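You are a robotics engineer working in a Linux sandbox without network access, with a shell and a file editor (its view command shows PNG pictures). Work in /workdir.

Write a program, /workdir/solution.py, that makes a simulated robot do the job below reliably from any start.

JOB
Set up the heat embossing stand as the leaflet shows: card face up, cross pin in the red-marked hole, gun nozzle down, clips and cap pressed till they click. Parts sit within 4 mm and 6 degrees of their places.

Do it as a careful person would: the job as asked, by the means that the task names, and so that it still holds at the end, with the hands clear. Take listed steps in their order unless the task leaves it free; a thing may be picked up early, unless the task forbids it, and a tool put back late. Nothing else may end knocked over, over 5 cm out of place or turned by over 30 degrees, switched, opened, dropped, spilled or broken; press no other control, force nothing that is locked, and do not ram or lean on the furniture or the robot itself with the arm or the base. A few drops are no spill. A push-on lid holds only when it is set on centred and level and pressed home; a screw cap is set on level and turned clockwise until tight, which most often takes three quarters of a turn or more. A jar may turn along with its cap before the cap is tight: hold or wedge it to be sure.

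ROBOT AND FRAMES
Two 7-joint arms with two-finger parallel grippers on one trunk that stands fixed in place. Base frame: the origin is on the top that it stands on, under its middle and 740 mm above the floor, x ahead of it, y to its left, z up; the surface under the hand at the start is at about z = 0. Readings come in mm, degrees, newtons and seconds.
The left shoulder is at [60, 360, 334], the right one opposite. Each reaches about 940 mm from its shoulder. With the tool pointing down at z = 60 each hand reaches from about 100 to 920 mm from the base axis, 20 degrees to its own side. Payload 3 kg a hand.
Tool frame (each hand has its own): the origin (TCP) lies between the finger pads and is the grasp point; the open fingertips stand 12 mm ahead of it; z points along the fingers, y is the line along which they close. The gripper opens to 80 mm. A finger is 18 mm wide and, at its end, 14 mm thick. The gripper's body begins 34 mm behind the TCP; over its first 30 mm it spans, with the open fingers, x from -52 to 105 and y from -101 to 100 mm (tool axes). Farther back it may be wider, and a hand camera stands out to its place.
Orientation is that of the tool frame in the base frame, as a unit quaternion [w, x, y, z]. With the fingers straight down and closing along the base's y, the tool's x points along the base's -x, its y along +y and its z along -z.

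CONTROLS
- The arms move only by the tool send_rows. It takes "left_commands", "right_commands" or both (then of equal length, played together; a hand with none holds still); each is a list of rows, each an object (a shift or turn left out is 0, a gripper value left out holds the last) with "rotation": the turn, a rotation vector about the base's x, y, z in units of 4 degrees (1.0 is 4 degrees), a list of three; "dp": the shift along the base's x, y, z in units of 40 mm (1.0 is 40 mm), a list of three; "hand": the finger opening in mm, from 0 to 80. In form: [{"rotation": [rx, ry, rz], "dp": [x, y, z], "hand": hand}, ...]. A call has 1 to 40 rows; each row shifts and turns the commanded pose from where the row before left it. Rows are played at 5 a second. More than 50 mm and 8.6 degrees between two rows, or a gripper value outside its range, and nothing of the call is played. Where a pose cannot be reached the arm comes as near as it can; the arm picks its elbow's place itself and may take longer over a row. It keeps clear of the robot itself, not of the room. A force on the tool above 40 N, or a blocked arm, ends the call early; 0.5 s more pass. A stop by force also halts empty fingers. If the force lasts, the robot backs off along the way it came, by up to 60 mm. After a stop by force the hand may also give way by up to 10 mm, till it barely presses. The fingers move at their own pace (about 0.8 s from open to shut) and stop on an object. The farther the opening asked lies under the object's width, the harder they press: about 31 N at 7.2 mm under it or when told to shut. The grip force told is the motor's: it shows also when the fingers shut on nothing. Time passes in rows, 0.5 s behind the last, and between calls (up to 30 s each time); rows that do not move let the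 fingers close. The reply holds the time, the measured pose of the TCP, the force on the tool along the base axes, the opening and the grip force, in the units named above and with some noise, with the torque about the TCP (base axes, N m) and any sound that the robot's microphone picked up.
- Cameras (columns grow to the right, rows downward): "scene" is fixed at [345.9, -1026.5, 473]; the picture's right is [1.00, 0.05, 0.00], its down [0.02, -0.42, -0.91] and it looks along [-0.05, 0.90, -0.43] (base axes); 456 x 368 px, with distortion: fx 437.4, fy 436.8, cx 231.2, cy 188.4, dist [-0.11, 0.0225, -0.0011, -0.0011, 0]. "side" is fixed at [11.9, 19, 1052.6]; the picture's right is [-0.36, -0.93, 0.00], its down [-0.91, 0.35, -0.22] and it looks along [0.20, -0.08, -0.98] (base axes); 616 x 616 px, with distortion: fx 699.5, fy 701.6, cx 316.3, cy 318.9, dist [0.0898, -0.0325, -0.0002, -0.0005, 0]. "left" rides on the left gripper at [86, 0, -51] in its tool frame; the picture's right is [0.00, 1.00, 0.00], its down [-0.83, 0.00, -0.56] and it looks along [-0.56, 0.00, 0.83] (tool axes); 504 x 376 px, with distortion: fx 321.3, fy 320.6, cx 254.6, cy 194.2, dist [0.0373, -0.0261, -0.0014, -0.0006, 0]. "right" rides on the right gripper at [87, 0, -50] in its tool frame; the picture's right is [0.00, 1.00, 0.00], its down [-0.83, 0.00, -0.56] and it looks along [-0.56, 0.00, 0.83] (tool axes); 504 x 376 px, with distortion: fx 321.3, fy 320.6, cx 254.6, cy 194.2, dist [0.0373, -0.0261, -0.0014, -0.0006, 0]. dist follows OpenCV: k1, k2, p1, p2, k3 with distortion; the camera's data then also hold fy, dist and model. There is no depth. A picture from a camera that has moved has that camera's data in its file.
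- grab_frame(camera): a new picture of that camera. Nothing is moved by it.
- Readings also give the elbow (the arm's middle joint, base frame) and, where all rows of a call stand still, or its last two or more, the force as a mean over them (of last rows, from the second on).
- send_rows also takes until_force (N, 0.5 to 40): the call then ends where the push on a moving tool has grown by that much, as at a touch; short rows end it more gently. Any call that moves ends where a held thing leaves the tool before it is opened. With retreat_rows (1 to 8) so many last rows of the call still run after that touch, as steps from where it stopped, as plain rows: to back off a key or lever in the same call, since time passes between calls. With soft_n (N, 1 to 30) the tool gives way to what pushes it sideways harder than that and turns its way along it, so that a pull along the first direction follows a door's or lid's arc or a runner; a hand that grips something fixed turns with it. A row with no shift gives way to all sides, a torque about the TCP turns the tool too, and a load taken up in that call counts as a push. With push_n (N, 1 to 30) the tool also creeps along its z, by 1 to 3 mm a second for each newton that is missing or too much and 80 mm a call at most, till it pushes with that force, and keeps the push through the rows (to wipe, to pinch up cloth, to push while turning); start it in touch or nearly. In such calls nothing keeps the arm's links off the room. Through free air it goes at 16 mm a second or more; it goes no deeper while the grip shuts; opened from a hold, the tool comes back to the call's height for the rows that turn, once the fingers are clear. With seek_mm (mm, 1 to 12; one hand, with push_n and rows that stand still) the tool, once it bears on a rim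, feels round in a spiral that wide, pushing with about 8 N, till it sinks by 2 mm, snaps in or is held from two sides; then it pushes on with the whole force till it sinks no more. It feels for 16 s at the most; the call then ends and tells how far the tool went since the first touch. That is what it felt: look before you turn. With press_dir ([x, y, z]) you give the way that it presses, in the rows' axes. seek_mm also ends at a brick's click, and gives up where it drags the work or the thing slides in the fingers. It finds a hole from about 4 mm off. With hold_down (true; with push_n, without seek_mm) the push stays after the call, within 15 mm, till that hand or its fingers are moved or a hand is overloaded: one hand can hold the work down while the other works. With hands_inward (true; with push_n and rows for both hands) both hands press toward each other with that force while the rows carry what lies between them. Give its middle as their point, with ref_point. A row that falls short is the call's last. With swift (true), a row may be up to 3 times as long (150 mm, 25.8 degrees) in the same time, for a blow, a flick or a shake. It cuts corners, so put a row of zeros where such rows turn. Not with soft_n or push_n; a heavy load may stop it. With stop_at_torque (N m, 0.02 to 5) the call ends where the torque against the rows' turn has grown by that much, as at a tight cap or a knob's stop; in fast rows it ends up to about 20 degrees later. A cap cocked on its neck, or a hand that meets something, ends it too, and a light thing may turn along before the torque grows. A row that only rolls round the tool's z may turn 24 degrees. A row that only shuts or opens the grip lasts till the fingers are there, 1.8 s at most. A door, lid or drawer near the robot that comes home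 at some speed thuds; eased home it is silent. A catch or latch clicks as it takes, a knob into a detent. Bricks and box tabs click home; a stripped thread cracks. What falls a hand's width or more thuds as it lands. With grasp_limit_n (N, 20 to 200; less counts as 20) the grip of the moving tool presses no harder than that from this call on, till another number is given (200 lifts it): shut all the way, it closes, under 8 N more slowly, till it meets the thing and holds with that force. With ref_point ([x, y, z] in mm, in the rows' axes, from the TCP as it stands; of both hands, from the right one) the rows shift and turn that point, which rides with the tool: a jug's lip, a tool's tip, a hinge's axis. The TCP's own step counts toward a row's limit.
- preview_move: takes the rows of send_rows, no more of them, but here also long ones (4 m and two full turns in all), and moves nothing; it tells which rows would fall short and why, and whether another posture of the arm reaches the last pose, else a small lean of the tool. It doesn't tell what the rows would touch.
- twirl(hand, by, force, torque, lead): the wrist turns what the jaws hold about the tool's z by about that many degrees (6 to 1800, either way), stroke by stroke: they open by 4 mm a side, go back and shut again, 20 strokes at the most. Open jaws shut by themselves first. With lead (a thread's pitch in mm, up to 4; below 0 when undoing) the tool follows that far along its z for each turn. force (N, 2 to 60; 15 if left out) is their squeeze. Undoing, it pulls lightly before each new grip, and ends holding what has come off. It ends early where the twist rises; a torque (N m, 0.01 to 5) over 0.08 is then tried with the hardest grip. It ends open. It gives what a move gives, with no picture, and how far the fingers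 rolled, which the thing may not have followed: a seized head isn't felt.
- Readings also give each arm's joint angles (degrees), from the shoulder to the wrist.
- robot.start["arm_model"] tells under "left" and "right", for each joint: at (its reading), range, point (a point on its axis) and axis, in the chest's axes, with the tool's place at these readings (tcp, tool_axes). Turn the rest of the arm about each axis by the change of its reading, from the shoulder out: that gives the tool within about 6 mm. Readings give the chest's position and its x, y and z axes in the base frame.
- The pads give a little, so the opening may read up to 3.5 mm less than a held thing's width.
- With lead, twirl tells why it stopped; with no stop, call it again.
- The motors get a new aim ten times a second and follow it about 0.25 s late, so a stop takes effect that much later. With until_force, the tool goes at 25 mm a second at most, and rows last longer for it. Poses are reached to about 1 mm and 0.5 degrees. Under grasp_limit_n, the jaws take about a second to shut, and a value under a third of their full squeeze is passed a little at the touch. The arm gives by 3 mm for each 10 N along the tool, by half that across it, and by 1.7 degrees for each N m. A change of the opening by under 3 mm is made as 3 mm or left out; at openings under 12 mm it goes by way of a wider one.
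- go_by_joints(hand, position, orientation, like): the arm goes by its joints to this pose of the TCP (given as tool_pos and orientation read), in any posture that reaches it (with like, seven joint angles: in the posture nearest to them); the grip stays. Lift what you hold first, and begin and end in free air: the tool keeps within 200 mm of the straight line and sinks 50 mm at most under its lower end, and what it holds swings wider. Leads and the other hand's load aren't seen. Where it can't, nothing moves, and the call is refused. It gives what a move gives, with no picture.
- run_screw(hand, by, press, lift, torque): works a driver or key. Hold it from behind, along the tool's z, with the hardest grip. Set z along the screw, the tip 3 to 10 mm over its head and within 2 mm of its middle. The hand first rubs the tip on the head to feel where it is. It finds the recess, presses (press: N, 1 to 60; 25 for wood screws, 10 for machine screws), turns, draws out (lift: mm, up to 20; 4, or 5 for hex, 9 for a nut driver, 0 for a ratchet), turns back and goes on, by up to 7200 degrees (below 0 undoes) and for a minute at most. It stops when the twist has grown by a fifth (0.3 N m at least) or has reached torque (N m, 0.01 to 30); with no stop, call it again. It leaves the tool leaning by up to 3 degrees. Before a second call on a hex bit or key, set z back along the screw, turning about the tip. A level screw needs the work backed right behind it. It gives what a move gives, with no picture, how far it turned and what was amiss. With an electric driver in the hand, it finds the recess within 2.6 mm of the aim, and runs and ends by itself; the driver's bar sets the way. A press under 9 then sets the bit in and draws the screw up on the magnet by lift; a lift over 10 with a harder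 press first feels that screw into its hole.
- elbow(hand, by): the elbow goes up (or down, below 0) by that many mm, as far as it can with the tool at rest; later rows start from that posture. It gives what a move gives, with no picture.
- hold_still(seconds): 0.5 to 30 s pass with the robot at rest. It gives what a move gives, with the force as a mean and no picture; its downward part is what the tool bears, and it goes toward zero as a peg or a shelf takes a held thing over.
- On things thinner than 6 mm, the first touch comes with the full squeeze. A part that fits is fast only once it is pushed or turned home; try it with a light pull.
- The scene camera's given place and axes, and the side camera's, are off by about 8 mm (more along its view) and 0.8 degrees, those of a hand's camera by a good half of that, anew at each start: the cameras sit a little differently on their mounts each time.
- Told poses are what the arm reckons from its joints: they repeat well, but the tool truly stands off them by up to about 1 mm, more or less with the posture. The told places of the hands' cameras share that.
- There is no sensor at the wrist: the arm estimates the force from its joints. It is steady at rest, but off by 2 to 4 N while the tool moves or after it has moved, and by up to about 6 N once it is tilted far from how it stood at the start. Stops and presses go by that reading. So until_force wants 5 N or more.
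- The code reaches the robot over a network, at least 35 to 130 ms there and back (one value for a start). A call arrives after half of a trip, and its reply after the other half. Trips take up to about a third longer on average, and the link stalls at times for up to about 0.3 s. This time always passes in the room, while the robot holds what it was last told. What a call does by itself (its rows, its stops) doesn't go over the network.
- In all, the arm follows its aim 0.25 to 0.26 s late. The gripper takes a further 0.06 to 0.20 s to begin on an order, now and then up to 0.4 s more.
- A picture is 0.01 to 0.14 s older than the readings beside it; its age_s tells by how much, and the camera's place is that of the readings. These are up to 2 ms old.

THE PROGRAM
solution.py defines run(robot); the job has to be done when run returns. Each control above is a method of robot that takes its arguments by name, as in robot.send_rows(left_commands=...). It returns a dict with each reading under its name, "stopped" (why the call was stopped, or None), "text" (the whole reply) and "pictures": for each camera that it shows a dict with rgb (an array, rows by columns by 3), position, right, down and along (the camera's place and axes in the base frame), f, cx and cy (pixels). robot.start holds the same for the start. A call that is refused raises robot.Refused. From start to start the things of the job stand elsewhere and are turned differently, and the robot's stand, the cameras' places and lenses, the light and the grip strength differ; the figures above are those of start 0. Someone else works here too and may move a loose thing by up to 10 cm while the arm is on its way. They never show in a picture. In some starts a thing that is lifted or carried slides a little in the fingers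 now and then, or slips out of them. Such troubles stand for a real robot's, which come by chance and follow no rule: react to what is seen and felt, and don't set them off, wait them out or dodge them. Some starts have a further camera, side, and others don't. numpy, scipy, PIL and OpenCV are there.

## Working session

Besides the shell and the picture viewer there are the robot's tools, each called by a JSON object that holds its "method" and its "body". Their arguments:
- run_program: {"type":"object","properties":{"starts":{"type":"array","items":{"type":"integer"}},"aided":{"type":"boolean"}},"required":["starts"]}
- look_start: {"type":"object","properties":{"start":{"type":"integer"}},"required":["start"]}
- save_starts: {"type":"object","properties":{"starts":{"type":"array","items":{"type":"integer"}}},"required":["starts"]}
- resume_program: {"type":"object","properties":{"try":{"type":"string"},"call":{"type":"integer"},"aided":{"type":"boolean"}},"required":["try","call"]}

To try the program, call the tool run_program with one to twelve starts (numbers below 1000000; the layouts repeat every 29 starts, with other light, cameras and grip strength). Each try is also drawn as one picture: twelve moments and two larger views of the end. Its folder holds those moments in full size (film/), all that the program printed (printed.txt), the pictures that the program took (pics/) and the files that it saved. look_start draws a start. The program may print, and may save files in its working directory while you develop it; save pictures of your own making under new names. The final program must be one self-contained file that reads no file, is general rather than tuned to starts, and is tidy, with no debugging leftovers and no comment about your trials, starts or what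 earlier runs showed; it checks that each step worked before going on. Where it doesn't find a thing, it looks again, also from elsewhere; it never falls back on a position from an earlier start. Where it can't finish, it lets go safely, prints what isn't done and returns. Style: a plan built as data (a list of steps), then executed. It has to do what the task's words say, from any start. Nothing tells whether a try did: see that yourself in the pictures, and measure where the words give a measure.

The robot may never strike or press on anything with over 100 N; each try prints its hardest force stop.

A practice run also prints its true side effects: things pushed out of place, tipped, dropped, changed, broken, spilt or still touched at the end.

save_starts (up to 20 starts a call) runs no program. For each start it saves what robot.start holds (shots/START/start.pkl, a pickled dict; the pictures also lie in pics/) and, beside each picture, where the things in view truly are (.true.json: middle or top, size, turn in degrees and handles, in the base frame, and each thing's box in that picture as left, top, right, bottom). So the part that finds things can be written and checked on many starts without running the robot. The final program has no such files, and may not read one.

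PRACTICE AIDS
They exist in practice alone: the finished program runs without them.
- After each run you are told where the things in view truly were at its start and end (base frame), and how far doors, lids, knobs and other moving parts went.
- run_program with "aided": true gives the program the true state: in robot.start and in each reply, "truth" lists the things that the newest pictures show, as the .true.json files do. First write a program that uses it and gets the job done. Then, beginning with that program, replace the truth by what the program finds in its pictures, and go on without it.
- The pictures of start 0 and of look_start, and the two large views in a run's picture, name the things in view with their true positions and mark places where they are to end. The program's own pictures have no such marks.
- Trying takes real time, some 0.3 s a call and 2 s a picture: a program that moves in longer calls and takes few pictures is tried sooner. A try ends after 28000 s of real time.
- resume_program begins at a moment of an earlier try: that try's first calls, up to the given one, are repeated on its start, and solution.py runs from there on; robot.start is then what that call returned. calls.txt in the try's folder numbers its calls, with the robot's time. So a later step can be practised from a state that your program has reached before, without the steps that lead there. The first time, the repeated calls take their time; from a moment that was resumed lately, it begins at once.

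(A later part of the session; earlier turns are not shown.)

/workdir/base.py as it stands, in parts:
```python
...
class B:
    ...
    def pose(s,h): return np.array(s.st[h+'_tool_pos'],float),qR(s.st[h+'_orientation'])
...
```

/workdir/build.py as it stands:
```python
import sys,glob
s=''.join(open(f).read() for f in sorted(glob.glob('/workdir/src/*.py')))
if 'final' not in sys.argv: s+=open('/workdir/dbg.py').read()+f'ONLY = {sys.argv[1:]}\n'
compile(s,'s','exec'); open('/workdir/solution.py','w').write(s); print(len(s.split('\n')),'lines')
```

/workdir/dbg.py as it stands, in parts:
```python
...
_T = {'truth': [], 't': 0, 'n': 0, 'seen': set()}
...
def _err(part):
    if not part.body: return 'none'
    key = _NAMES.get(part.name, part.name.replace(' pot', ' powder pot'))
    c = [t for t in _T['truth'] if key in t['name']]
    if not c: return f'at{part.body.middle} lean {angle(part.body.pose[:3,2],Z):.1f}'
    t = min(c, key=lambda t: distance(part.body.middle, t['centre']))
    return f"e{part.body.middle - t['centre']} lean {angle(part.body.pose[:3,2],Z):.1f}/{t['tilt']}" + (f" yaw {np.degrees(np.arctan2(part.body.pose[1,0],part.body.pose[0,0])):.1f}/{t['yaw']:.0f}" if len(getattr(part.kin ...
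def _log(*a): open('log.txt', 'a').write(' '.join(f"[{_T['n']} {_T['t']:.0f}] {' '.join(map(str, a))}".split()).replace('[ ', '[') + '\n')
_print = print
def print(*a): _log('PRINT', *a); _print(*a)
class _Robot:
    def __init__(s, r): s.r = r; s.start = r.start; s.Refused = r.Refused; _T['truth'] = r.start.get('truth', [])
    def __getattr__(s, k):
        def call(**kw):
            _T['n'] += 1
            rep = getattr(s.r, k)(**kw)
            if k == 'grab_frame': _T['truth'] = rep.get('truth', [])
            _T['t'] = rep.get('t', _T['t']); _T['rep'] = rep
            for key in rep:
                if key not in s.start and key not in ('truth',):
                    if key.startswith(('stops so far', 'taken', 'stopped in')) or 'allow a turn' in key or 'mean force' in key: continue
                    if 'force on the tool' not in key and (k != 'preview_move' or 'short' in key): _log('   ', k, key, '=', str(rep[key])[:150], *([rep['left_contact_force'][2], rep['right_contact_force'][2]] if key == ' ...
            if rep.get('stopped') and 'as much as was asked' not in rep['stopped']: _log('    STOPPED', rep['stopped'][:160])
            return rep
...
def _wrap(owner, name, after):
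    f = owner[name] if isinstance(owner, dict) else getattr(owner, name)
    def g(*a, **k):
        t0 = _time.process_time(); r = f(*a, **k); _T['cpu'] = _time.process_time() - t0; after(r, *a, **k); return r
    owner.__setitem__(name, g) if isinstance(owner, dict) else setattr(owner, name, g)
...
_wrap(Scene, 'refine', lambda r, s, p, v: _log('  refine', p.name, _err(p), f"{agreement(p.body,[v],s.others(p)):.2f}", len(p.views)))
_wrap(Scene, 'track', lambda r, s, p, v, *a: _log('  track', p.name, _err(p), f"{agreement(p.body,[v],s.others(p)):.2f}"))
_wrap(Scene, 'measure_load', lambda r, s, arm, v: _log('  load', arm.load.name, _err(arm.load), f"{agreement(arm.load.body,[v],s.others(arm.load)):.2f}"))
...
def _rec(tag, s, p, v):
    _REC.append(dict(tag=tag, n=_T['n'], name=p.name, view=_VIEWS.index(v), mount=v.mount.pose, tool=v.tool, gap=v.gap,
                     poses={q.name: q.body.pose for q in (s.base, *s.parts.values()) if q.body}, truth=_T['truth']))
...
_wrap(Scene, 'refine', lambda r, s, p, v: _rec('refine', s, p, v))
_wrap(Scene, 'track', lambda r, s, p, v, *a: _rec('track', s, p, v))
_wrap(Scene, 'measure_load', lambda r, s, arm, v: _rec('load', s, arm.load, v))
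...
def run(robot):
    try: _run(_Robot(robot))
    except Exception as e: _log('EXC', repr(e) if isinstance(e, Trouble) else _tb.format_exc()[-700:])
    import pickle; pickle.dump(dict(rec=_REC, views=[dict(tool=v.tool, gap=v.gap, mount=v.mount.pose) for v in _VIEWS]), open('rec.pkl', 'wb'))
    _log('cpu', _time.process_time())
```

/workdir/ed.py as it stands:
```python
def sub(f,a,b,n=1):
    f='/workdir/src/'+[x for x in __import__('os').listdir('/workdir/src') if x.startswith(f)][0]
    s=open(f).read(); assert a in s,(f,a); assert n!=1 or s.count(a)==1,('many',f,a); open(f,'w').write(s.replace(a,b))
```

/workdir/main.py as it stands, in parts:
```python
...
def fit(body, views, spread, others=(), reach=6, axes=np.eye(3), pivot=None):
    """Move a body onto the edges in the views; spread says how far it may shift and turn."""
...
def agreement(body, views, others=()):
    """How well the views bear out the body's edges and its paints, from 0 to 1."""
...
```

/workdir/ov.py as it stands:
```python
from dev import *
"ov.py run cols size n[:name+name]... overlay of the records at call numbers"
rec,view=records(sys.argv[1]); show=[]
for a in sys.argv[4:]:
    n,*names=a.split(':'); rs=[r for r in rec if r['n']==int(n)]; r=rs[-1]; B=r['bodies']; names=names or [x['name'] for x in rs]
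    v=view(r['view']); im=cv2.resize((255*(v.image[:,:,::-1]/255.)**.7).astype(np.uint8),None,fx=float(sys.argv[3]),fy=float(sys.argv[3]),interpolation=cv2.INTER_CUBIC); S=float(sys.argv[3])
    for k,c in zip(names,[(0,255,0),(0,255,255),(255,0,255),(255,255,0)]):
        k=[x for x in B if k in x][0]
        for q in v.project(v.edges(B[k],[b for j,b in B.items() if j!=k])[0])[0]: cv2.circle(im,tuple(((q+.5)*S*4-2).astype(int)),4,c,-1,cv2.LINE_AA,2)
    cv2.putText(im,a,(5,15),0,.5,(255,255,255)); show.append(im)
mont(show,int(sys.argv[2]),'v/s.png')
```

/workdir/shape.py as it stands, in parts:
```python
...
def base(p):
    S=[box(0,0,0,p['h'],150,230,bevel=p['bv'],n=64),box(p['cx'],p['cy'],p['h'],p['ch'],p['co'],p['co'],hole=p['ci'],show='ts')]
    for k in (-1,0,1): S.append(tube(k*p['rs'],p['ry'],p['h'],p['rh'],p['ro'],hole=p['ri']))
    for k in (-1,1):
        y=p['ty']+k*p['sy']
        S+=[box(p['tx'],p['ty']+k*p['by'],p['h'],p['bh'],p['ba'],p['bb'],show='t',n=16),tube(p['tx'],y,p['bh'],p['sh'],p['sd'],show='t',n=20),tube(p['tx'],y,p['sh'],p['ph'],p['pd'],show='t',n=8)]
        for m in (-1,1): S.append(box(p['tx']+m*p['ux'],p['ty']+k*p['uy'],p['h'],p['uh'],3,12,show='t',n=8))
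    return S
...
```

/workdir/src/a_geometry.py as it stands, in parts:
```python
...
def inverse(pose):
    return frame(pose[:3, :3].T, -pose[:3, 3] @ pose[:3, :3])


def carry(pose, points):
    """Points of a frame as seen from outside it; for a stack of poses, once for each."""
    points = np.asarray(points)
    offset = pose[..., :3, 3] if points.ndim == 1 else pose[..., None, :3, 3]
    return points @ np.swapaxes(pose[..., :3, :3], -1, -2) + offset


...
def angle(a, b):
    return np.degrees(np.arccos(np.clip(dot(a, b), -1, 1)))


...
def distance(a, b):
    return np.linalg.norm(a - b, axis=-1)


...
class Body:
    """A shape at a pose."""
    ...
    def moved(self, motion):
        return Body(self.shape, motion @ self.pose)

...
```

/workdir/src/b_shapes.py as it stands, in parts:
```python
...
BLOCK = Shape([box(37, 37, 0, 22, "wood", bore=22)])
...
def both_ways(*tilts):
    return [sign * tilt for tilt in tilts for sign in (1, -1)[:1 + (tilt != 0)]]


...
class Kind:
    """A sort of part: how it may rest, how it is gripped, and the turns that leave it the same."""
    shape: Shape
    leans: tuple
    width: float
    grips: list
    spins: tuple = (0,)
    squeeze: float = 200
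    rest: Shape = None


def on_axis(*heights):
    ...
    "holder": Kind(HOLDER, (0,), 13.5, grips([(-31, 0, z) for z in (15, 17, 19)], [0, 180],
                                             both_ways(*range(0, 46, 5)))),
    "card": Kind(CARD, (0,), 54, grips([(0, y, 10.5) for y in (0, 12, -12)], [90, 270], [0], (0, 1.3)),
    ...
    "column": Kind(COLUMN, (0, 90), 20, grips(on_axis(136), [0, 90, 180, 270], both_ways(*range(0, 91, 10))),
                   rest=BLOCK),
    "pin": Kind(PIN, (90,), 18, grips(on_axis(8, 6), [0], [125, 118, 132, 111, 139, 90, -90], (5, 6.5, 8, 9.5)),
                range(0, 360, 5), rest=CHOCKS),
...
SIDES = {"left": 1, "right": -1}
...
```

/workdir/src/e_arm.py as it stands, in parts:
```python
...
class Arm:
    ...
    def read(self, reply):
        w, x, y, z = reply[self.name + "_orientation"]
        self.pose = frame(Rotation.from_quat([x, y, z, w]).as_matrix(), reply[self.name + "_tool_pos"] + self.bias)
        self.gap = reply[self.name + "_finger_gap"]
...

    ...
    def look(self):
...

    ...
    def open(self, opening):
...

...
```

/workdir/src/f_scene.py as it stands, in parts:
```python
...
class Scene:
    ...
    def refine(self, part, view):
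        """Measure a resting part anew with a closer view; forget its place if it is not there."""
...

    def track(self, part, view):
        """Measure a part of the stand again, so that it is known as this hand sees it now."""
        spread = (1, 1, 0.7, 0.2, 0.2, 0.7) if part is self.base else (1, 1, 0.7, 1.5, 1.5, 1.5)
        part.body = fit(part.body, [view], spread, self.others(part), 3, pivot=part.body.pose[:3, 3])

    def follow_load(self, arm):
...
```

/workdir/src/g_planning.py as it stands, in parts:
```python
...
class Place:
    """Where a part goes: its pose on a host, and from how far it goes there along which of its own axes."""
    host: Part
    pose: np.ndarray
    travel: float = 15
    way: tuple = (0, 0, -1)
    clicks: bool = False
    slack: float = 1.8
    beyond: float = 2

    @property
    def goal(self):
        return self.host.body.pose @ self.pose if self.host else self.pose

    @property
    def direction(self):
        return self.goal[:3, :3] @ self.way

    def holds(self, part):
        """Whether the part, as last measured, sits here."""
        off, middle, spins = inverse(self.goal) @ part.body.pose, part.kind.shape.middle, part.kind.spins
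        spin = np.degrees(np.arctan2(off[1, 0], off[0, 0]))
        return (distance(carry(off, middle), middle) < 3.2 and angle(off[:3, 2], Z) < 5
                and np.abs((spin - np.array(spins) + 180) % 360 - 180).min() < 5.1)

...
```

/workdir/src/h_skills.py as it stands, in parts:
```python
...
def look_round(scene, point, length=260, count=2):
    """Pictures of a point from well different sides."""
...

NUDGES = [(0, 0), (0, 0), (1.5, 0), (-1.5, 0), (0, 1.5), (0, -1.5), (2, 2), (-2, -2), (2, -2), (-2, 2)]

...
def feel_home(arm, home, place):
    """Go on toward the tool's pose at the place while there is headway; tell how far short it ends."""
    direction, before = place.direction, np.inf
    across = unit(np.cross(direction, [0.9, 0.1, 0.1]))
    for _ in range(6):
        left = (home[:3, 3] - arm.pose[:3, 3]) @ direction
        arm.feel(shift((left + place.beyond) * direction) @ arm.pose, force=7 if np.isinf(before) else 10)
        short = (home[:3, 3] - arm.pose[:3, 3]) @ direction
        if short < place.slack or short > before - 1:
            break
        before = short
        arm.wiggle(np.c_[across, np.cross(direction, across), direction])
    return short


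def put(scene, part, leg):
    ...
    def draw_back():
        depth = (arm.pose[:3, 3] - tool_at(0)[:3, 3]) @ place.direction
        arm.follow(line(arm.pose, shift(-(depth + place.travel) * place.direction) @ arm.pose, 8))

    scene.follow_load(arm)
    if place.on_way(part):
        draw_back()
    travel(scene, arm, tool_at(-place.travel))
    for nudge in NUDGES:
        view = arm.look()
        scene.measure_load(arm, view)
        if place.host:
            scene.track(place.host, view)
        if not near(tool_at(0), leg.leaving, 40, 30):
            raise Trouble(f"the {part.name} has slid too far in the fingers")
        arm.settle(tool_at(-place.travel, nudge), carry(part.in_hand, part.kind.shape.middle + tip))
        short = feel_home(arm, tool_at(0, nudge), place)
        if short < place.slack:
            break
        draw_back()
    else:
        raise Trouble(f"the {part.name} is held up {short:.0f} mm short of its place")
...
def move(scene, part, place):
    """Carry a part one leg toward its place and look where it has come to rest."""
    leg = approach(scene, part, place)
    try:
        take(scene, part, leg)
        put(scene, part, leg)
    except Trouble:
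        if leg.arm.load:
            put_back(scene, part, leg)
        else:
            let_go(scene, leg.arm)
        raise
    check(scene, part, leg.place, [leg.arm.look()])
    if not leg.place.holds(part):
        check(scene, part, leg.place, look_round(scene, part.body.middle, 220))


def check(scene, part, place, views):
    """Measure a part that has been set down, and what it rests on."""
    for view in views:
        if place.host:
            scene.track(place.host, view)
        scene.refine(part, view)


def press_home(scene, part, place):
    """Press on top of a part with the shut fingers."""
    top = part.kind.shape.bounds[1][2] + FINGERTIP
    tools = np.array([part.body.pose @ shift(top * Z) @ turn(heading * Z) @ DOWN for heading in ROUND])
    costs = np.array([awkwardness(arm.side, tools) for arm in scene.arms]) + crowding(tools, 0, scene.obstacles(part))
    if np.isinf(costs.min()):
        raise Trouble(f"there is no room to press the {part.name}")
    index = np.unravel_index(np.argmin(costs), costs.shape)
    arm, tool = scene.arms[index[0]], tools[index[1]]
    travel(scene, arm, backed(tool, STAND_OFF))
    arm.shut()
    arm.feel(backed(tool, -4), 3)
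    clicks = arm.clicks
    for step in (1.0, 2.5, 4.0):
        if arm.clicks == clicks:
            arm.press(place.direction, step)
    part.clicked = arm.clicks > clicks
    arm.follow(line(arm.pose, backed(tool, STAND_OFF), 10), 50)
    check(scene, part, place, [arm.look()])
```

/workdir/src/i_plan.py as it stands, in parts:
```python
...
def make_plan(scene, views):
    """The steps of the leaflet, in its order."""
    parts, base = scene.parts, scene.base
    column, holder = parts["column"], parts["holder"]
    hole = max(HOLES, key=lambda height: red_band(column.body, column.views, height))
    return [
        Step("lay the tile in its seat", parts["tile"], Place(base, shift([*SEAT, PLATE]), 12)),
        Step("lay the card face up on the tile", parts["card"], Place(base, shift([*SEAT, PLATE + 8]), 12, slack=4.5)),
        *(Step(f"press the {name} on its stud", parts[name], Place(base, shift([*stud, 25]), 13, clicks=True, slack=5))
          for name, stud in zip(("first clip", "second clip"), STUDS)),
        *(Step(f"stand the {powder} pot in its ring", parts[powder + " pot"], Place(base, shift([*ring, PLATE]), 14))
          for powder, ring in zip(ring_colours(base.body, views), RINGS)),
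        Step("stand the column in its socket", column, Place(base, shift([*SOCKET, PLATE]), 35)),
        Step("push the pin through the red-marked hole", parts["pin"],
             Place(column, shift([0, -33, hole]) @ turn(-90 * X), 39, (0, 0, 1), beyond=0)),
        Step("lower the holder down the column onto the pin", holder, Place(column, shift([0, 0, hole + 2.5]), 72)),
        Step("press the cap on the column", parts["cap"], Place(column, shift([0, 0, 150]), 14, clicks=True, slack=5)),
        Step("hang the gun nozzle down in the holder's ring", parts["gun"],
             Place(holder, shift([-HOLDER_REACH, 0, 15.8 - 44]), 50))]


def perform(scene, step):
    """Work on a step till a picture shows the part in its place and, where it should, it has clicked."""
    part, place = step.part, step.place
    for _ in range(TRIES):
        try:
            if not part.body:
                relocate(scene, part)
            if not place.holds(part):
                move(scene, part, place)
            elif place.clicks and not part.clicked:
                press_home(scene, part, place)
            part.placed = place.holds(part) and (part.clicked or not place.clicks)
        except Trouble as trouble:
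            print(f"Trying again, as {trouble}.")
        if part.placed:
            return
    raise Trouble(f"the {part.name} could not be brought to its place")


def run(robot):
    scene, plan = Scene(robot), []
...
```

```bash
cd /workdir && grep -v '^\[39 ..\] find' runs/019_start1/log.txt | tail -n +151 | grep -v wiggle; python3 ov.py 019_start1 3 1.2 76:pin 102:pin:column 127:pin:column 167:pin:column 180:pin:column 195:holder:column
```

```text
[265 497] feel touch [-1.2 0.4 32.7] F [-0.5, 0.0, -0.6] gap 13.4
[267 503] feel touch [-0.8 0.1 26. ] F [-0.1, -2.2, 2.3] gap 13.4
[269 510] feel touch [-0.5 0.2 23.5] F [-0.1, -0.7, 0.8] gap 13.4
[271 516] feel touch [-1. 0.3 18.7] F [-2.1, -1.0, 2.4] gap 13.4
[272 521] short 16.7
[275 524] load holder e[-0.4 0.1 -1.2] lean 0.9/1 yaw 1.5/-89 0.74
[275 524] track column e[2. 0.5 -1.2] lean 1.3/0 yaw 1.3/-89 0.67
[279 529] settle [-0.4 0.5 0.1] [19. -2. 18. 147. -30. 22. -118.] [354. 17. 22. -131.]
[280 537] short -0.3
[284 541] track column e[2.2 0.3 -1.2] lean 1.7/0 yaw 1.5/-89 0.61
[284 541] refine holder e[-0.8 0.6 -3.2] lean 0.0/2 yaw 1.8/-89 0.67 1
[284 541] leg cap right [251. 53. 22.] tilt 0 cam -70 -> [478. -63. 186.] tilt 2 cam -99 0.4s
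[289 547] refine cap e[0.2 -0.4 -1.3] lean 0.0/0 0.61 13
[289 547] leg cap right [251. 54. 22.] tilt 0 cam -70 -> [478. -63. 186.] tilt 2 cam -99 0.4s
[295 555] shut 27.1 [43. 26. 16. 142. -28. 14. -24.] [380. 0. 13. -45.]
[298 559] load cap e[0.5 0. -0.8] lean 1.7/2 0.70
[298 559] track column e[2.1 0.4 -1.3] lean 1.8/0 yaw 0.9/-89 0.51
[299 560] settle [0.1 -0.2 0.1] [14. 5. 21. 134. -5. 40. -41.] [428. 2. 41. -44.]
[300 563] feel touch [0. 0.4 3.8] F [-0.3, 1.6, 1.2] gap 27.1
[300 563] short 1.8
[306 569] send_rows heard = snap -0.1 23.0
[311 574] track column e[1.9 0.9 -1.3] lean 2.1/1 yaw 0.4/-89 0.54
[311 574] refine cap e[0.2 0.9 -1.7] lean 3.3/1 0.82 1
[311 574] leg gun right [496. -370. 31.] tilt 0 cam -90 -> [402. -65. 185.] tilt 90 cam -128 0.5s
[316 580] refine gun e[0.2 -0.4 -0. ] lean 90.0/90 0.54 13
[316 580] leg gun right [496. -369. 32.] tilt 0 cam -90 -> [402. -65. 185.] tilt 90 cam -128 0.5s
[323 589] shut 45.8 [-5. 21. 3. 147. -6. 12. -87.] [361. 0. 13. -91.]
[326 594] load gun e[0.2 0.5 -0.6] lean 0.7/0 0.52
[326 594] track holder e[0.2 0.6 -3.2] lean 0.0/2 yaw 1.8/-89 0.00
[328 597] settle [-0.4 0. 0. ] [30. 41. 38. 104. -58. 135. -18.] [567. 44. 122. -19.]
[329 603] short 1.3
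[333 608] track holder e[0.8 -2. -2.9] lean 1.0/4 yaw 0.6/-90 0.56
[333 608] refine gun e[1.5 -3.8 -5.1] lean 8.9/4 0.37 1
[340 621] track holder e[0.1 -0.1 -3. ] lean 1.5/4 yaw 0.2/-90 0.58
[340 621] refine gun e[0.5 -1.2 -5.5] lean 3.2/4 0.46 2
[340 621] track holder e[-0.6 -1.8 -2.8] lean 1.6/4 yaw 0.4/-90 0.63
[340 621] refine gun e[-1.2 -0.3 -0.3] lean 3.9/4 0.76 1
[340 621] leg gun right [394. -56. 185.] tilt 82 cam -101 -> [398. -60. 184.] tilt 80 cam -89 1.1s
[346 633] refine gun e[-0.4 0.6 0.5] lean 4.3/4 0.46 2
[346 633] leg gun right [395. -55. 186.] tilt 82 cam -103 -> [398. -60. 184.] tilt 80 cam -89 1.2s
[353 643] shut 46.1 [-70. -53. 126. 110. -18. 94. -44.] [561. 42. 112. -15.]
[357 646] load gun e[0.1 0.9 -0.9] lean 1.1/1 0.47
[357 646] track holder e[-0.6 1.2 -2.8] lean 1.6/3 yaw 0.4/-90 0.00
[360 650] settle [0.1 0.3 0.3] [-68. -46. 122. 111. -21. 97. -48.] [556. 41. 115. -19.]
[361 656] feel touch [0.5 -0.3 3.8] F [-0.6, 0.1, 0.8] gap 46.1
[361 656] short 1.8
[365 660] track holder e[-0.6 -0.1 -2.4] lean 1.8/4 yaw 0.2/-90 0.61
[365 660] refine gun e[0.8 0.7 -0.5] lean 2.5/4 0.37 1
[365 660] PRINT The stand is set up.
[366 666] cpu 57.480284742
```

View /workdir/runs/019_start1/film.png

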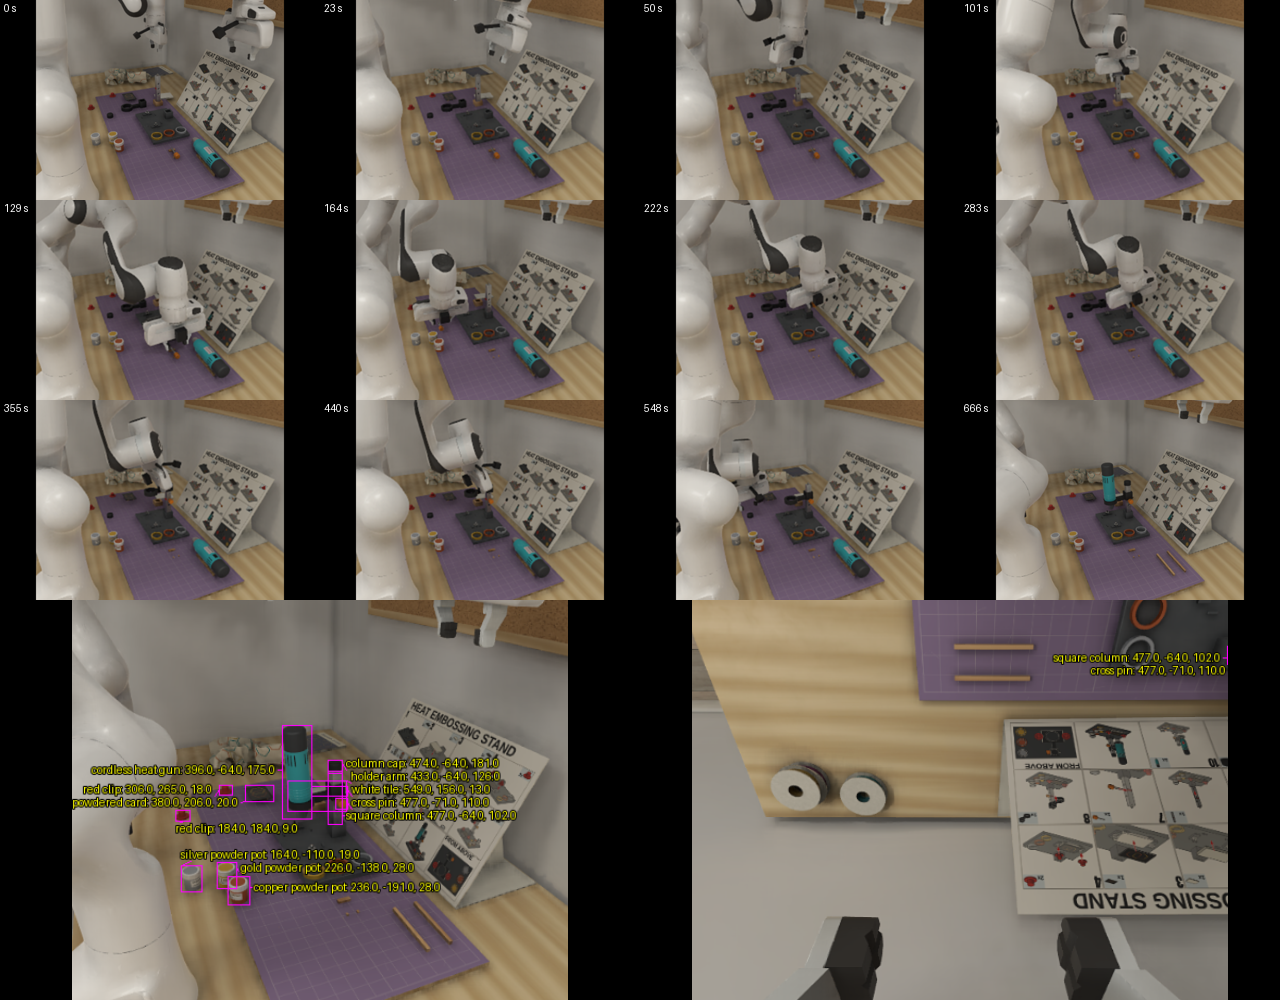

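View /workdir/v/s.png

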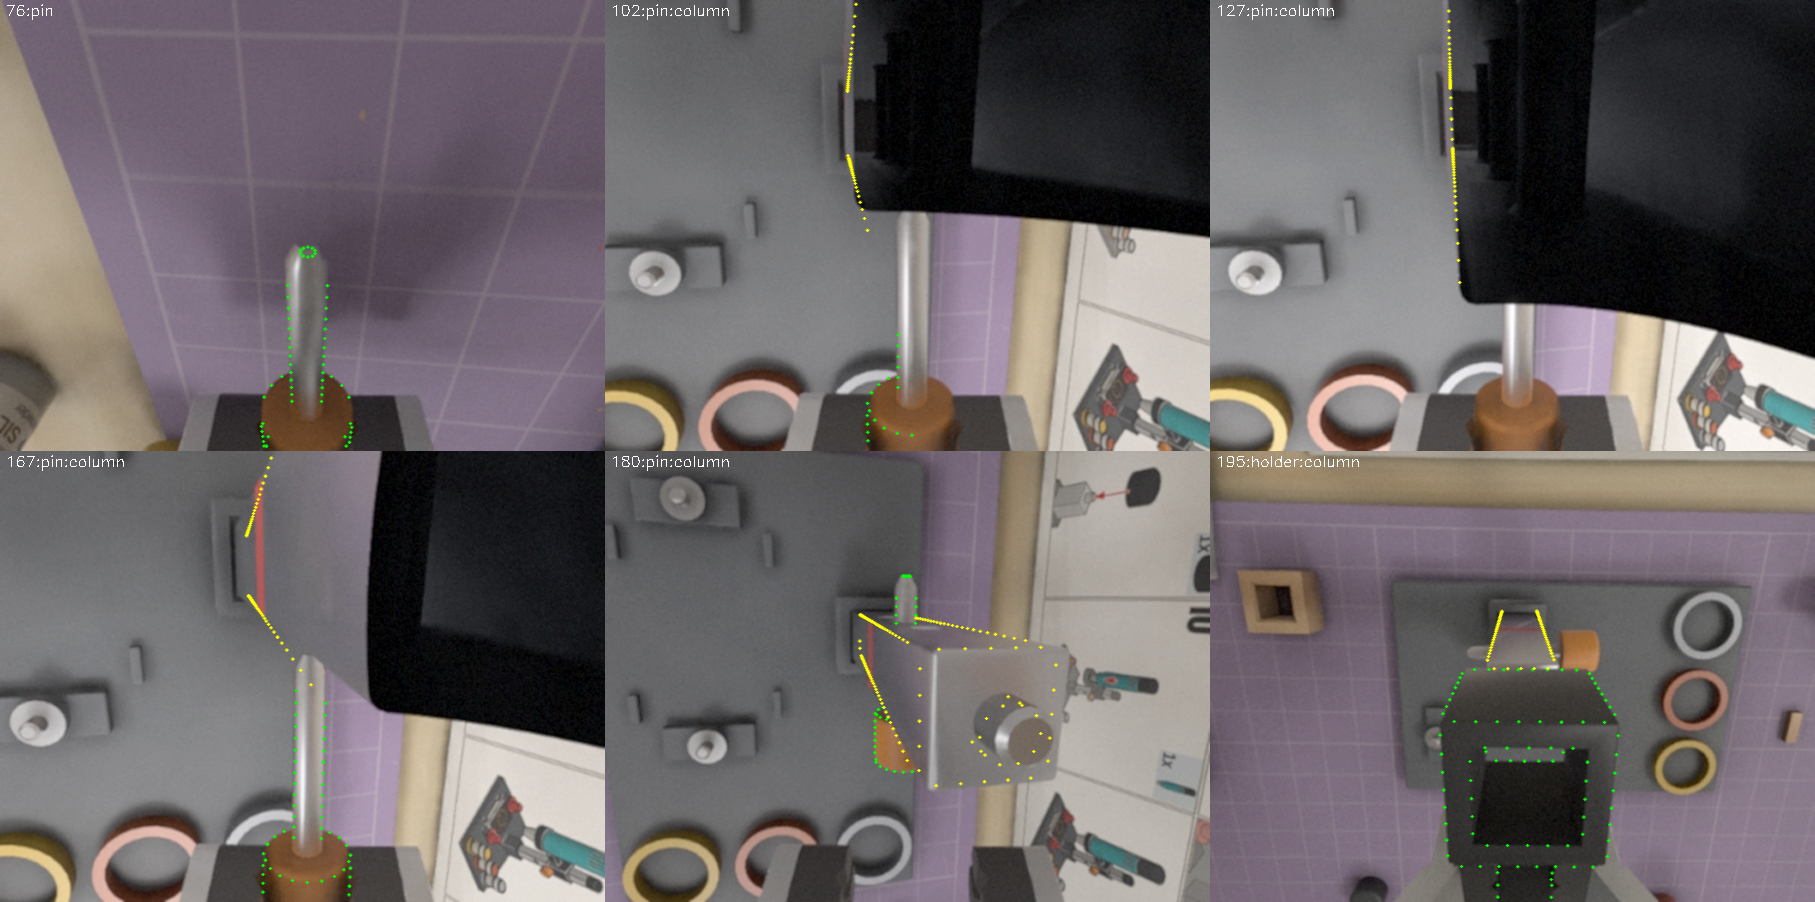

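```bash
cd /workdir && python3 - <<'E'
from ed import sub
sub('f','''    def track(self, part, view):
        """Measure a part of the stand again, so that it is known as this hand sees it now."""
        spread = (1, 1, 0.7, 0.2, 0.2, 0.7) if part is self.base else (1, 1, 0.7, 1.5, 1.5, 1.5)
        part.body = fit(part.body, [view], spread, self.others(part), 3, pivot=part.body.pose[:3, 3])
''','''    def confirm(self, part, view):
        """Measure a part that was just set down; it lies where it was left unless the view says otherwise."""
        others = self.others(part)
        stayed = fit(part.body, [view], (1.5, 1.5, 1, 2, 2, 2), others, 3)
        self.refine(part, view)
        if agreement(stayed, [view], others) > 0.85 * agreement(part.body, [view], others):
            part.body = stayed

    def take_up_play(self, part, views):
        if part.kind.play:
            part.body = fit(part.body, views, part.kind.play, self.others(part), 3, pivot=part.body.pose[:3, 3])

    def track(self, view):
        """Measure the stand again, so that it is known as this hand sees it now."""
        before = self.base.body
        self.base.body = fit(before, [view], (1, 1, 0.7, 0.05, 0.05, 0.7), self.others(self.base), 3)
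        for part in self.parts.values():
            if part.placed:
                part.body = part.body.moved(self.base.body.pose @ inverse(before.pose))
                self.take_up_play(part, [view])
''')
sub('b','''    """A sort of part: how it may rest, how it is gripped, and the turns that leave it the same."""''',
'''    """A sort of part: how it may rest and be gripped, the turns that leave it the same, its play in the stand."""''')
sub('b','''    rest: Shape = None
''','''    rest: Shape = None
    play: tuple = None
''')
sub('b','''both_ways(*range(0, 46, 5)))),''','''both_ways(*range(0, 46, 5))), play=(0.5, 0.5, 0.5, 0.7, 2, 2)),''')
sub('b','''                   rest=BLOCK),''','''                   rest=BLOCK, play=(0.7, 0.7, 0.01, 0.01, 0.01, 1.5)),''')
sub('b','[125, 118, 132, 111, 139, 90, -90]','[130, 137, 123, 116, 90, -90]')
sub('g','''    beyond: float = 2
''','''    beyond: float = 2
    stride: float = 1.5
    leeway: float = 3.2
''')
sub('g','''        return (distance(carry(off, middle), middle) < 3.2 and angle(off[:3, 2], Z) < 5
''','''        return (distance(carry(off, middle), middle) < self.leeway and angle(off[:3, 2], Z) < 3.5 + self.leeway / 2
''')
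sub('h','NUDGES = [(0, 0), (0, 0), (1.5, 0), (-1.5, 0), (0, 1.5), (0, -1.5), (2, 2), (-2, -2), (2, -2), (-2, 2)]',
'NUDGES = np.array([(0, 0), (0, 0), (0, 1), (0, -1), (1, 0), (-1, 0), (0, 2), (0, -2), (1, 1), (-1, -1), (1, -1), (-1, 1)])')
sub('h','for nudge in NUDGES:','for nudge in NUDGES * place.stride:')
sub('h','''        if place.host:
            scene.track(place.host, view)
        if not near''','''        if place.host:
            scene.track(view)
        if not near''')
sub('h','for _ in range(6):','for _ in range(10):')
sub('h','''    check(scene, part, leg.place, [leg.arm.look()])
    if not leg.place.holds(part):
        check(scene, part, leg.place, look_round(scene, part.body.middle, 220))


def check(scene, part, place, views):
    """Measure a part that has been set down, and what it rests on."""
    for view in views:
        if place.host:
            scene.track(place.host, view)
        scene.refine(part, view)
''','''    check(scene, part, leg.place, leg.arm.look())


def check(scene, part, place, view):
    """Measure a part that has been set down; if it seems to be off its place, look from other sides too."""
    if not place.host:
        return scene.refine(part, view)
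    scene.track(view)
    scene.confirm(part, view)
    if not place.holds(part):
        for view in look_round(scene, part.body.middle, 240):
            scene.refine(part, view)
''')
sub('h','check(scene, part, place, [arm.look()])','check(scene, part, place, arm.look())')
sub('i','39, (0, 0, 1), beyond=0)),','62, (0, 0, 1), beyond=0, stride=2)),')
sub('i','15.8 - 44]), 50))]','15.8 - 44]), 50, slack=4, beyond=4, leeway=10))]')
sub('i','''        if part.placed:
            return
''','''        if part.placed:
            if part.kind.play:
                part.body = Body(part.kind.shape, place.goal)
                scene.take_up_play(part, part.views)
            return
''')
s=open('dbg.py').read()
s=s.replace("""_wrap(Scene, 'track', lambda r, s, p, v, *a: _log('  track', p.name, _err(p), f"{agreement(p.body,[v],s.others(p)):.2f}"))""",
"""_wrap(Scene, 'track', lambda r, s, v: _log('  track', *[f"{p.name} {_err(p)} {agreement(p.body,[v],s.others(p)):.2f} |" for p in (s.base, *[q for q in s.parts.values() if q.placed and q.kind.play])]))
_wrap(Scene, 'confirm', lambda r, s, p, v: _log('  confirm', p.name, _err(p), f"{agreement(p.body,[v],s.others(p)):.2f}"))""")
s=s.replace("lambda r, s, p, v, *a: _rec('track', s, p, v))","lambda r, s, v: _rec('track', s, s.base, v))")
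s=s.replace("lean {angle(part.body.pose[:3,2],Z):.1f}/{t['tilt']}","lean {angle(part.body.pose[:3,2],-Z if part.name=='pin' else Z):.1f}/{t['tilt']}")
s=s.replace("_T['t'] = rep.get('t', _T['t']); _T['rep'] = rep","_T['t'] = rep.get('t', _T['t']); _T['rep'] = rep\n            _T['elbow'] = min([_T.get('elbow', 999)] + [rep[h + '_elbow'][2] for h in SIDES if h + '_elbow' in rep])")
s=s.replace("_log('cpu', _time.process_time())","_log('cpu', round(_time.process_time()), 'elbow', _T['elbow'])")
open('dbg.py','w').write(s)
E
python3 build.py
```

```text
1720 lines
```

{"method": "run_program", "body": {"starts": [0,1,2,3], "aided": true}}

```text
start 0: the program ran to its end; ended at 332 s after 214 calls; force stops 0; side effects: none; picture: runs/020_start0/film.png
truly, at the start (base frame, mm): gold powder pot middle [228.0, -95.0, 28.0], turned -109.0 degrees; copper powder pot middle [193.0, -287.0, 28.0], turned -112.0 degrees; silver powder pot middle [134.0, -129.0, 17.0], turned -92.0 degrees; white tile middle [473.0, 73.0, 13.0], turned 103.0 degrees; powdered card middle [330.0, 105.0, 20.0], turned -90.0 degrees; square column middle [440.0, -15.0, 88.0], turned -90.0 degrees; cross pin middle [356.0, -388.0, 18.0], turned 152.0 degrees; holder arm middle [322.0, -5.0, 25.0], turned -90.0 degrees; cordless heat gun middle [446.0, -460.0, 32.0], turned -180.0 degrees; red clip middle [203.0, 128.0, 18.0], turned 111.0 degrees; red clip middle [183.0, 196.0, 16.0], turned 162.0 degrees; column cap middle [203.0, -10.0, 17.0], turned 178.0 degrees; heat stand leaflet middle [623.0, -226.0, 133.0], turned -89.0 degrees; stand base middle [380.0, -200.0, 31.0], turned -90.0 degrees; purple project board middle [335.0, -200.0, 16.0], turned -90.0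 degrees
truly, at the end (base frame, mm): gold powder pot middle [331.0, -287.0, 42.0], turned -108.0 degrees; copper powder pot middle [381.0, -286.0, 42.0], turned 7.0 degrees; silver powder pot middle [445.0, 105.0, 26.0], turned 90.0 degrees; white tile middle [353.0, -165.0, 27.0], turned 90.0 degrees; powdered card middle [353.0, -164.0, 33.0], turned -90.0 degrees; square column middle [440.0, -15.0, 88.0], turned -90.0 degrees; cross pin middle [356.0, -388.0, 18.0], turned 157.0 degrees; holder arm middle [322.0, -5.0, 25.0], turned -90.0 degrees; cordless heat gun middle [446.0, -460.0, 32.0], turned -180.0 degrees; red clip middle [352.0, -218.0, 44.0], turned -2.0 degrees; red clip middle [352.0, -112.0, 44.0], turned -121.0 degrees; column cap middle [203.0, -10.0, 17.0], turned 178.0 degrees
Trying again, as the left hand has no free path.
Trying again, as the left hand has no free path.
Trying again, as the left hand has no free path.
Trying again, as the left hand has no free path.
Trying again, as the left hand has no free path.
Trying again, as the left hand has no free path.
Trying again, as the left hand has no free path.
Stopping, as the silver pot could not be brought to its place.
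Not done: stand the silver pot in its ring; stand the column in its socket; push the pin through the red-marked hole; lower the holder down the column onto the pin; press the cap on the column; hang the gun nozzle down in the holder's ring

start 1: the program ran to its end; ended at 326 s after 203 calls; force stops 0; side effects: none; picture: runs/020_start1/film.png
truly, at the start (base frame, mm): gold powder pot middle [225.0, -139.0, 28.0], turned -62.0 degrees; copper powder pot middle [235.0, -192.0, 28.0], turned -88.0 degrees; silver powder pot middle [164.0, -110.0, 19.0], turned 80.0 degrees; white tile middle [549.0, 155.0, 13.0], turned 175.0 degrees; powdered card middle [380.0, 205.0, 20.0], turned -90.0 degrees; square column middle [490.0, 85.0, 88.0], turned -90.0 degrees; cross pin middle [406.0, -288.0, 18.0], turned 152.0 degrees; holder arm middle [372.0, 95.0, 25.0], turned -90.0 degrees; cordless heat gun middle [496.0, -360.0, 32.0], turned -180.0 degrees; red clip middle [184.0, 184.0, 9.0], turned 178.0 degrees; red clip middle [306.0, 264.0, 18.0], turned 46.0 degrees; column cap middle [251.0, 53.0, 17.0], turned 21.0 degrees; heat stand leaflet middle [676.0, -145.0, 133.0], turned -89.0 degrees; napkin middle [431.0, 461.0, 27.0], its own corners [[329.0, 567.0, 45.0], [367.0, 430.0, 0.0], [522.0, 366.0, 8.0], [581.0, 447.0, 15.0]], 23% lying open; stand base middle [430.0, -100.0, 31.0], turned -90.0 degrees; purple project board middle [385.0, -100.0, 16.0], turned -90.0 degrees
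truly, at the end (base frame, mm): gold powder pot middle [381.0, -187.0, 42.0], turned -51.0 degrees; copper powder pot middle [273.0, -281.0, 28.0], turned -86.0 degrees; silver powder pot middle [164.0, -110.0, 19.0], turned 80.0 degrees; white tile middle [402.0, -65.0, 27.0], turned 90.0 degrees; powdered card middle [401.0, -65.0, 33.0], turned -89.0 degrees; square column middle [490.0, 85.0, 88.0], turned -90.0 degrees; cross pin middle [406.0, -288.0, 18.0], turned 158.0 degrees; holder arm middle [372.0, 95.0, 25.0], turned -90.0 degrees; cordless heat gun middle [496.0, -360.0, 32.0], turned -180.0 degrees; red clip middle [401.0, -12.0, 44.0], turned 149.0 degrees; red clip middle [402.0, -118.0, 44.0], turned 17.0 degrees; column cap middle [251.0, 53.0, 17.0], turned 21.0 degrees
Trying again, as the copper pot is not where it was.
Trying again, as the left arm fell short.
Trying again, as the left arm fell short.
Trying again, as the left arm fell short.
Trying again, as the left arm fell short.
Trying again, as the left arm fell short.
Trying again, as the left arm fell short.
Trying again, as the left arm fell short.
Stopping, as the copper pot could not be brought to its place.
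Not done: stand the copper pot in its ring; stand the silver pot in its ring; stand the column in its socket; push the pin through the red-marked hole; lower the holder down the column onto the pin; press the cap on the column; hang the gun nozzle down in the holder's ring

start 2: the program ran to its end; ended at 556 s after 439 calls; force stops 0; side effects: none; picture: runs/020_start2/film.png
truly, at the start (base frame, mm): gold powder pot middle [302.0, -46.0, 28.0], turned -70.0 degrees; copper powder pot middle [181.0, -44.0, 19.0], turned -38.0 degrees; silver powder pot middle [235.0, -126.0, 28.0], turned 143.0 degrees; white tile middle [513.0, 240.0, 13.0], turned 54.0 degrees; powdered card middle [380.0, 205.0, 20.0], turned -90.0 degrees; square column middle [490.0, 85.0, 88.0], turned -90.0 degrees; cross pin middle [405.0, -288.0, 18.0], turned 152.0 degrees; holder arm middle [372.0, 95.0, 25.0], turned -90.0 degrees; cordless heat gun middle [496.0, -360.0, 32.0], turned -180.0 degrees; red clip middle [208.0, 236.0, 14.0], turned 13.0 degrees; red clip middle [293.0, 189.0, 18.0], turned -14.0 degrees; column cap middle [211.0, 15.0, 13.0], turned 1.0 degrees; heat stand leaflet middle [685.0, -142.0, 133.0], turned -90.0 degrees; stand base middle [430.0, -100.0, 31.0], turned -90.0 degrees; purple project board middle [385.0, -100.0, 16.0], turned -90.0 degrees; napkin middle [431.0, 461.0, 27.0], its own corners [[329.0, 567.0, 45.0], [367.0, 430.0, 0.0], [522.0, 365.0, 8.0], [581.0, 446.0, 15.0]], 23% lying open
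truly, at the end (base frame, mm): gold powder pot middle [381.0, -187.0, 42.0], turned -71.0 degrees; copper powder pot middle [430.0, -187.0, 42.0], turned -87.0 degrees; silver powder pot middle [481.0, -186.0, 42.0], turned 133.0 degrees; white tile middle [403.0, -65.0, 27.0], turned 90.0 degrees; powdered card middle [402.0, -65.0, 33.0], turned -90.0 degrees; square column middle [477.0, -65.0, 102.0], turned -90.0 degrees; cross pin middle [476.0, -70.0, 110.0], turned 180.0 degrees; holder arm middle [433.0, -65.0, 127.0], turned -90.0 degrees; cordless heat gun middle [496.0, -360.0, 32.0], turned -180.0 degrees; red clip middle [402.0, -12.0, 44.0], turned -36.0 degrees; red clip middle [402.0, -118.0, 44.0], turned -64.0 degrees; column cap middle [211.0, 15.0, 13.0], turned 1.0 degrees
Trying again, as the right arm fell short.
Trying again, as no arm reaches the second clip and its place.
Trying again, as the right hand has no free path.
Trying again, as the right hand has no free path.
Trying again, as the right hand has no free path.
Trying again, as the right hand has no free path.
Trying again, as the right hand has no free path.
Trying again, as the right hand has no free path.
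Trying again, as the right hand has no free path.
Trying again, as the right hand has no free path.
Stopping, as the cap could not be brought to its place.
Not done: press the cap on the column; hang the gun nozzle down in the holder's ring

start 3: the program ran to its end; ended at 1671 s after 1196 calls; force stops 0; side effects: none; picture: runs/020_start3/film.png
truly, at the start (base frame, mm): gold powder pot middle [234.0, -180.0, 28.0], turned 124.0 degrees; copper powder pot middle [305.0, -176.0, 28.0], turned 116.0 degrees; silver powder pot middle [242.0, -76.0, 28.0], turned 89.0 degrees; white tile middle [453.0, 302.0, 11.0], turned -90.0 degrees; powdered card middle [380.0, 205.0, 20.0], turned -90.0 degrees; square column middle [490.0, 85.0, 88.0], turned -90.0 degrees; cross pin middle [405.0, -288.0, 18.0], turned 152.0 degrees; holder arm middle [372.0, 95.0, 25.0], turned -90.0 degrees; cordless heat gun middle [496.0, -360.0, 32.0], turned -180.0 degrees; red clip middle [244.0, 237.0, 18.0], turned 16.0 degrees; red clip middle [178.0, 119.0, 9.0], turned 7.0 degrees; column cap middle [221.0, 12.0, 17.0], turned -70.0 degrees; napkin middle [431.0, 461.0, 27.0], its own corners [[329.0, 567.0, 45.0], [367.0, 430.0, 0.0], [522.0, 365.0, 8.0], [581.0, 446.0, 15.0]], 23% lying open; heat stand leaflet middle [682.0, -119.0, 133.0], turned -91.0 degrees; patterned paper pad middle [665.0, 540.0, 5.0], turned -83.0 degrees; stand base middle [430.0, -100.0, 31.0], turned -90.0 degrees
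truly, at the end (base frame, mm): gold powder pot middle [381.0, -185.0, 42.0], turned 133.0 degrees; copper powder pot middle [430.0, -185.0, 42.0], turned 91.0 degrees; silver powder pot middle [480.0, -186.0, 42.0], turned 69.0 degrees; white tile middle [402.0, -64.0, 27.0], turned -90.0 degrees; powdered card middle [403.0, -64.0, 33.0], turned -90.0 degrees; square column middle [476.0, -65.0, 102.0], turned -90.0 degrees; cross pin middle [476.0, -69.0, 110.0], turned 179.0 degrees; holder arm middle [432.0, -65.0, 126.0], turned -90.0 degrees; cordless heat gun middle [495.0, -360.0, 32.0], turned -180.0 degrees; red clip middle [402.0, -118.0, 44.0], turned -46.0 degrees; red clip middle [402.0, -12.0, 44.0], turned -24.0 degrees; column cap middle [205.0, 16.0, 14.0], turned -84.0 degrees
Trying again, as the copper pot has left the fingers.
Trying again, as the cap is held up 9 mm short of its place.
Trying again, as the cap is held up 9 mm short of its place.
Trying again, as the cap is held up 9 mm short of its place.
Trying again, as the cap is held up 9 mm short of its place.
Trying again, as the cap is held up 9 mm short of its place.
Trying again, as the cap is held up 9 mm short of its place.
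Trying again, as the cap is not where it was.
Trying again, as the right hand has no free path.
Stopping, as the cap could not be brought to its place.
Not done: press the cap on the column; hang the gun nozzle down in the holder's ring
```

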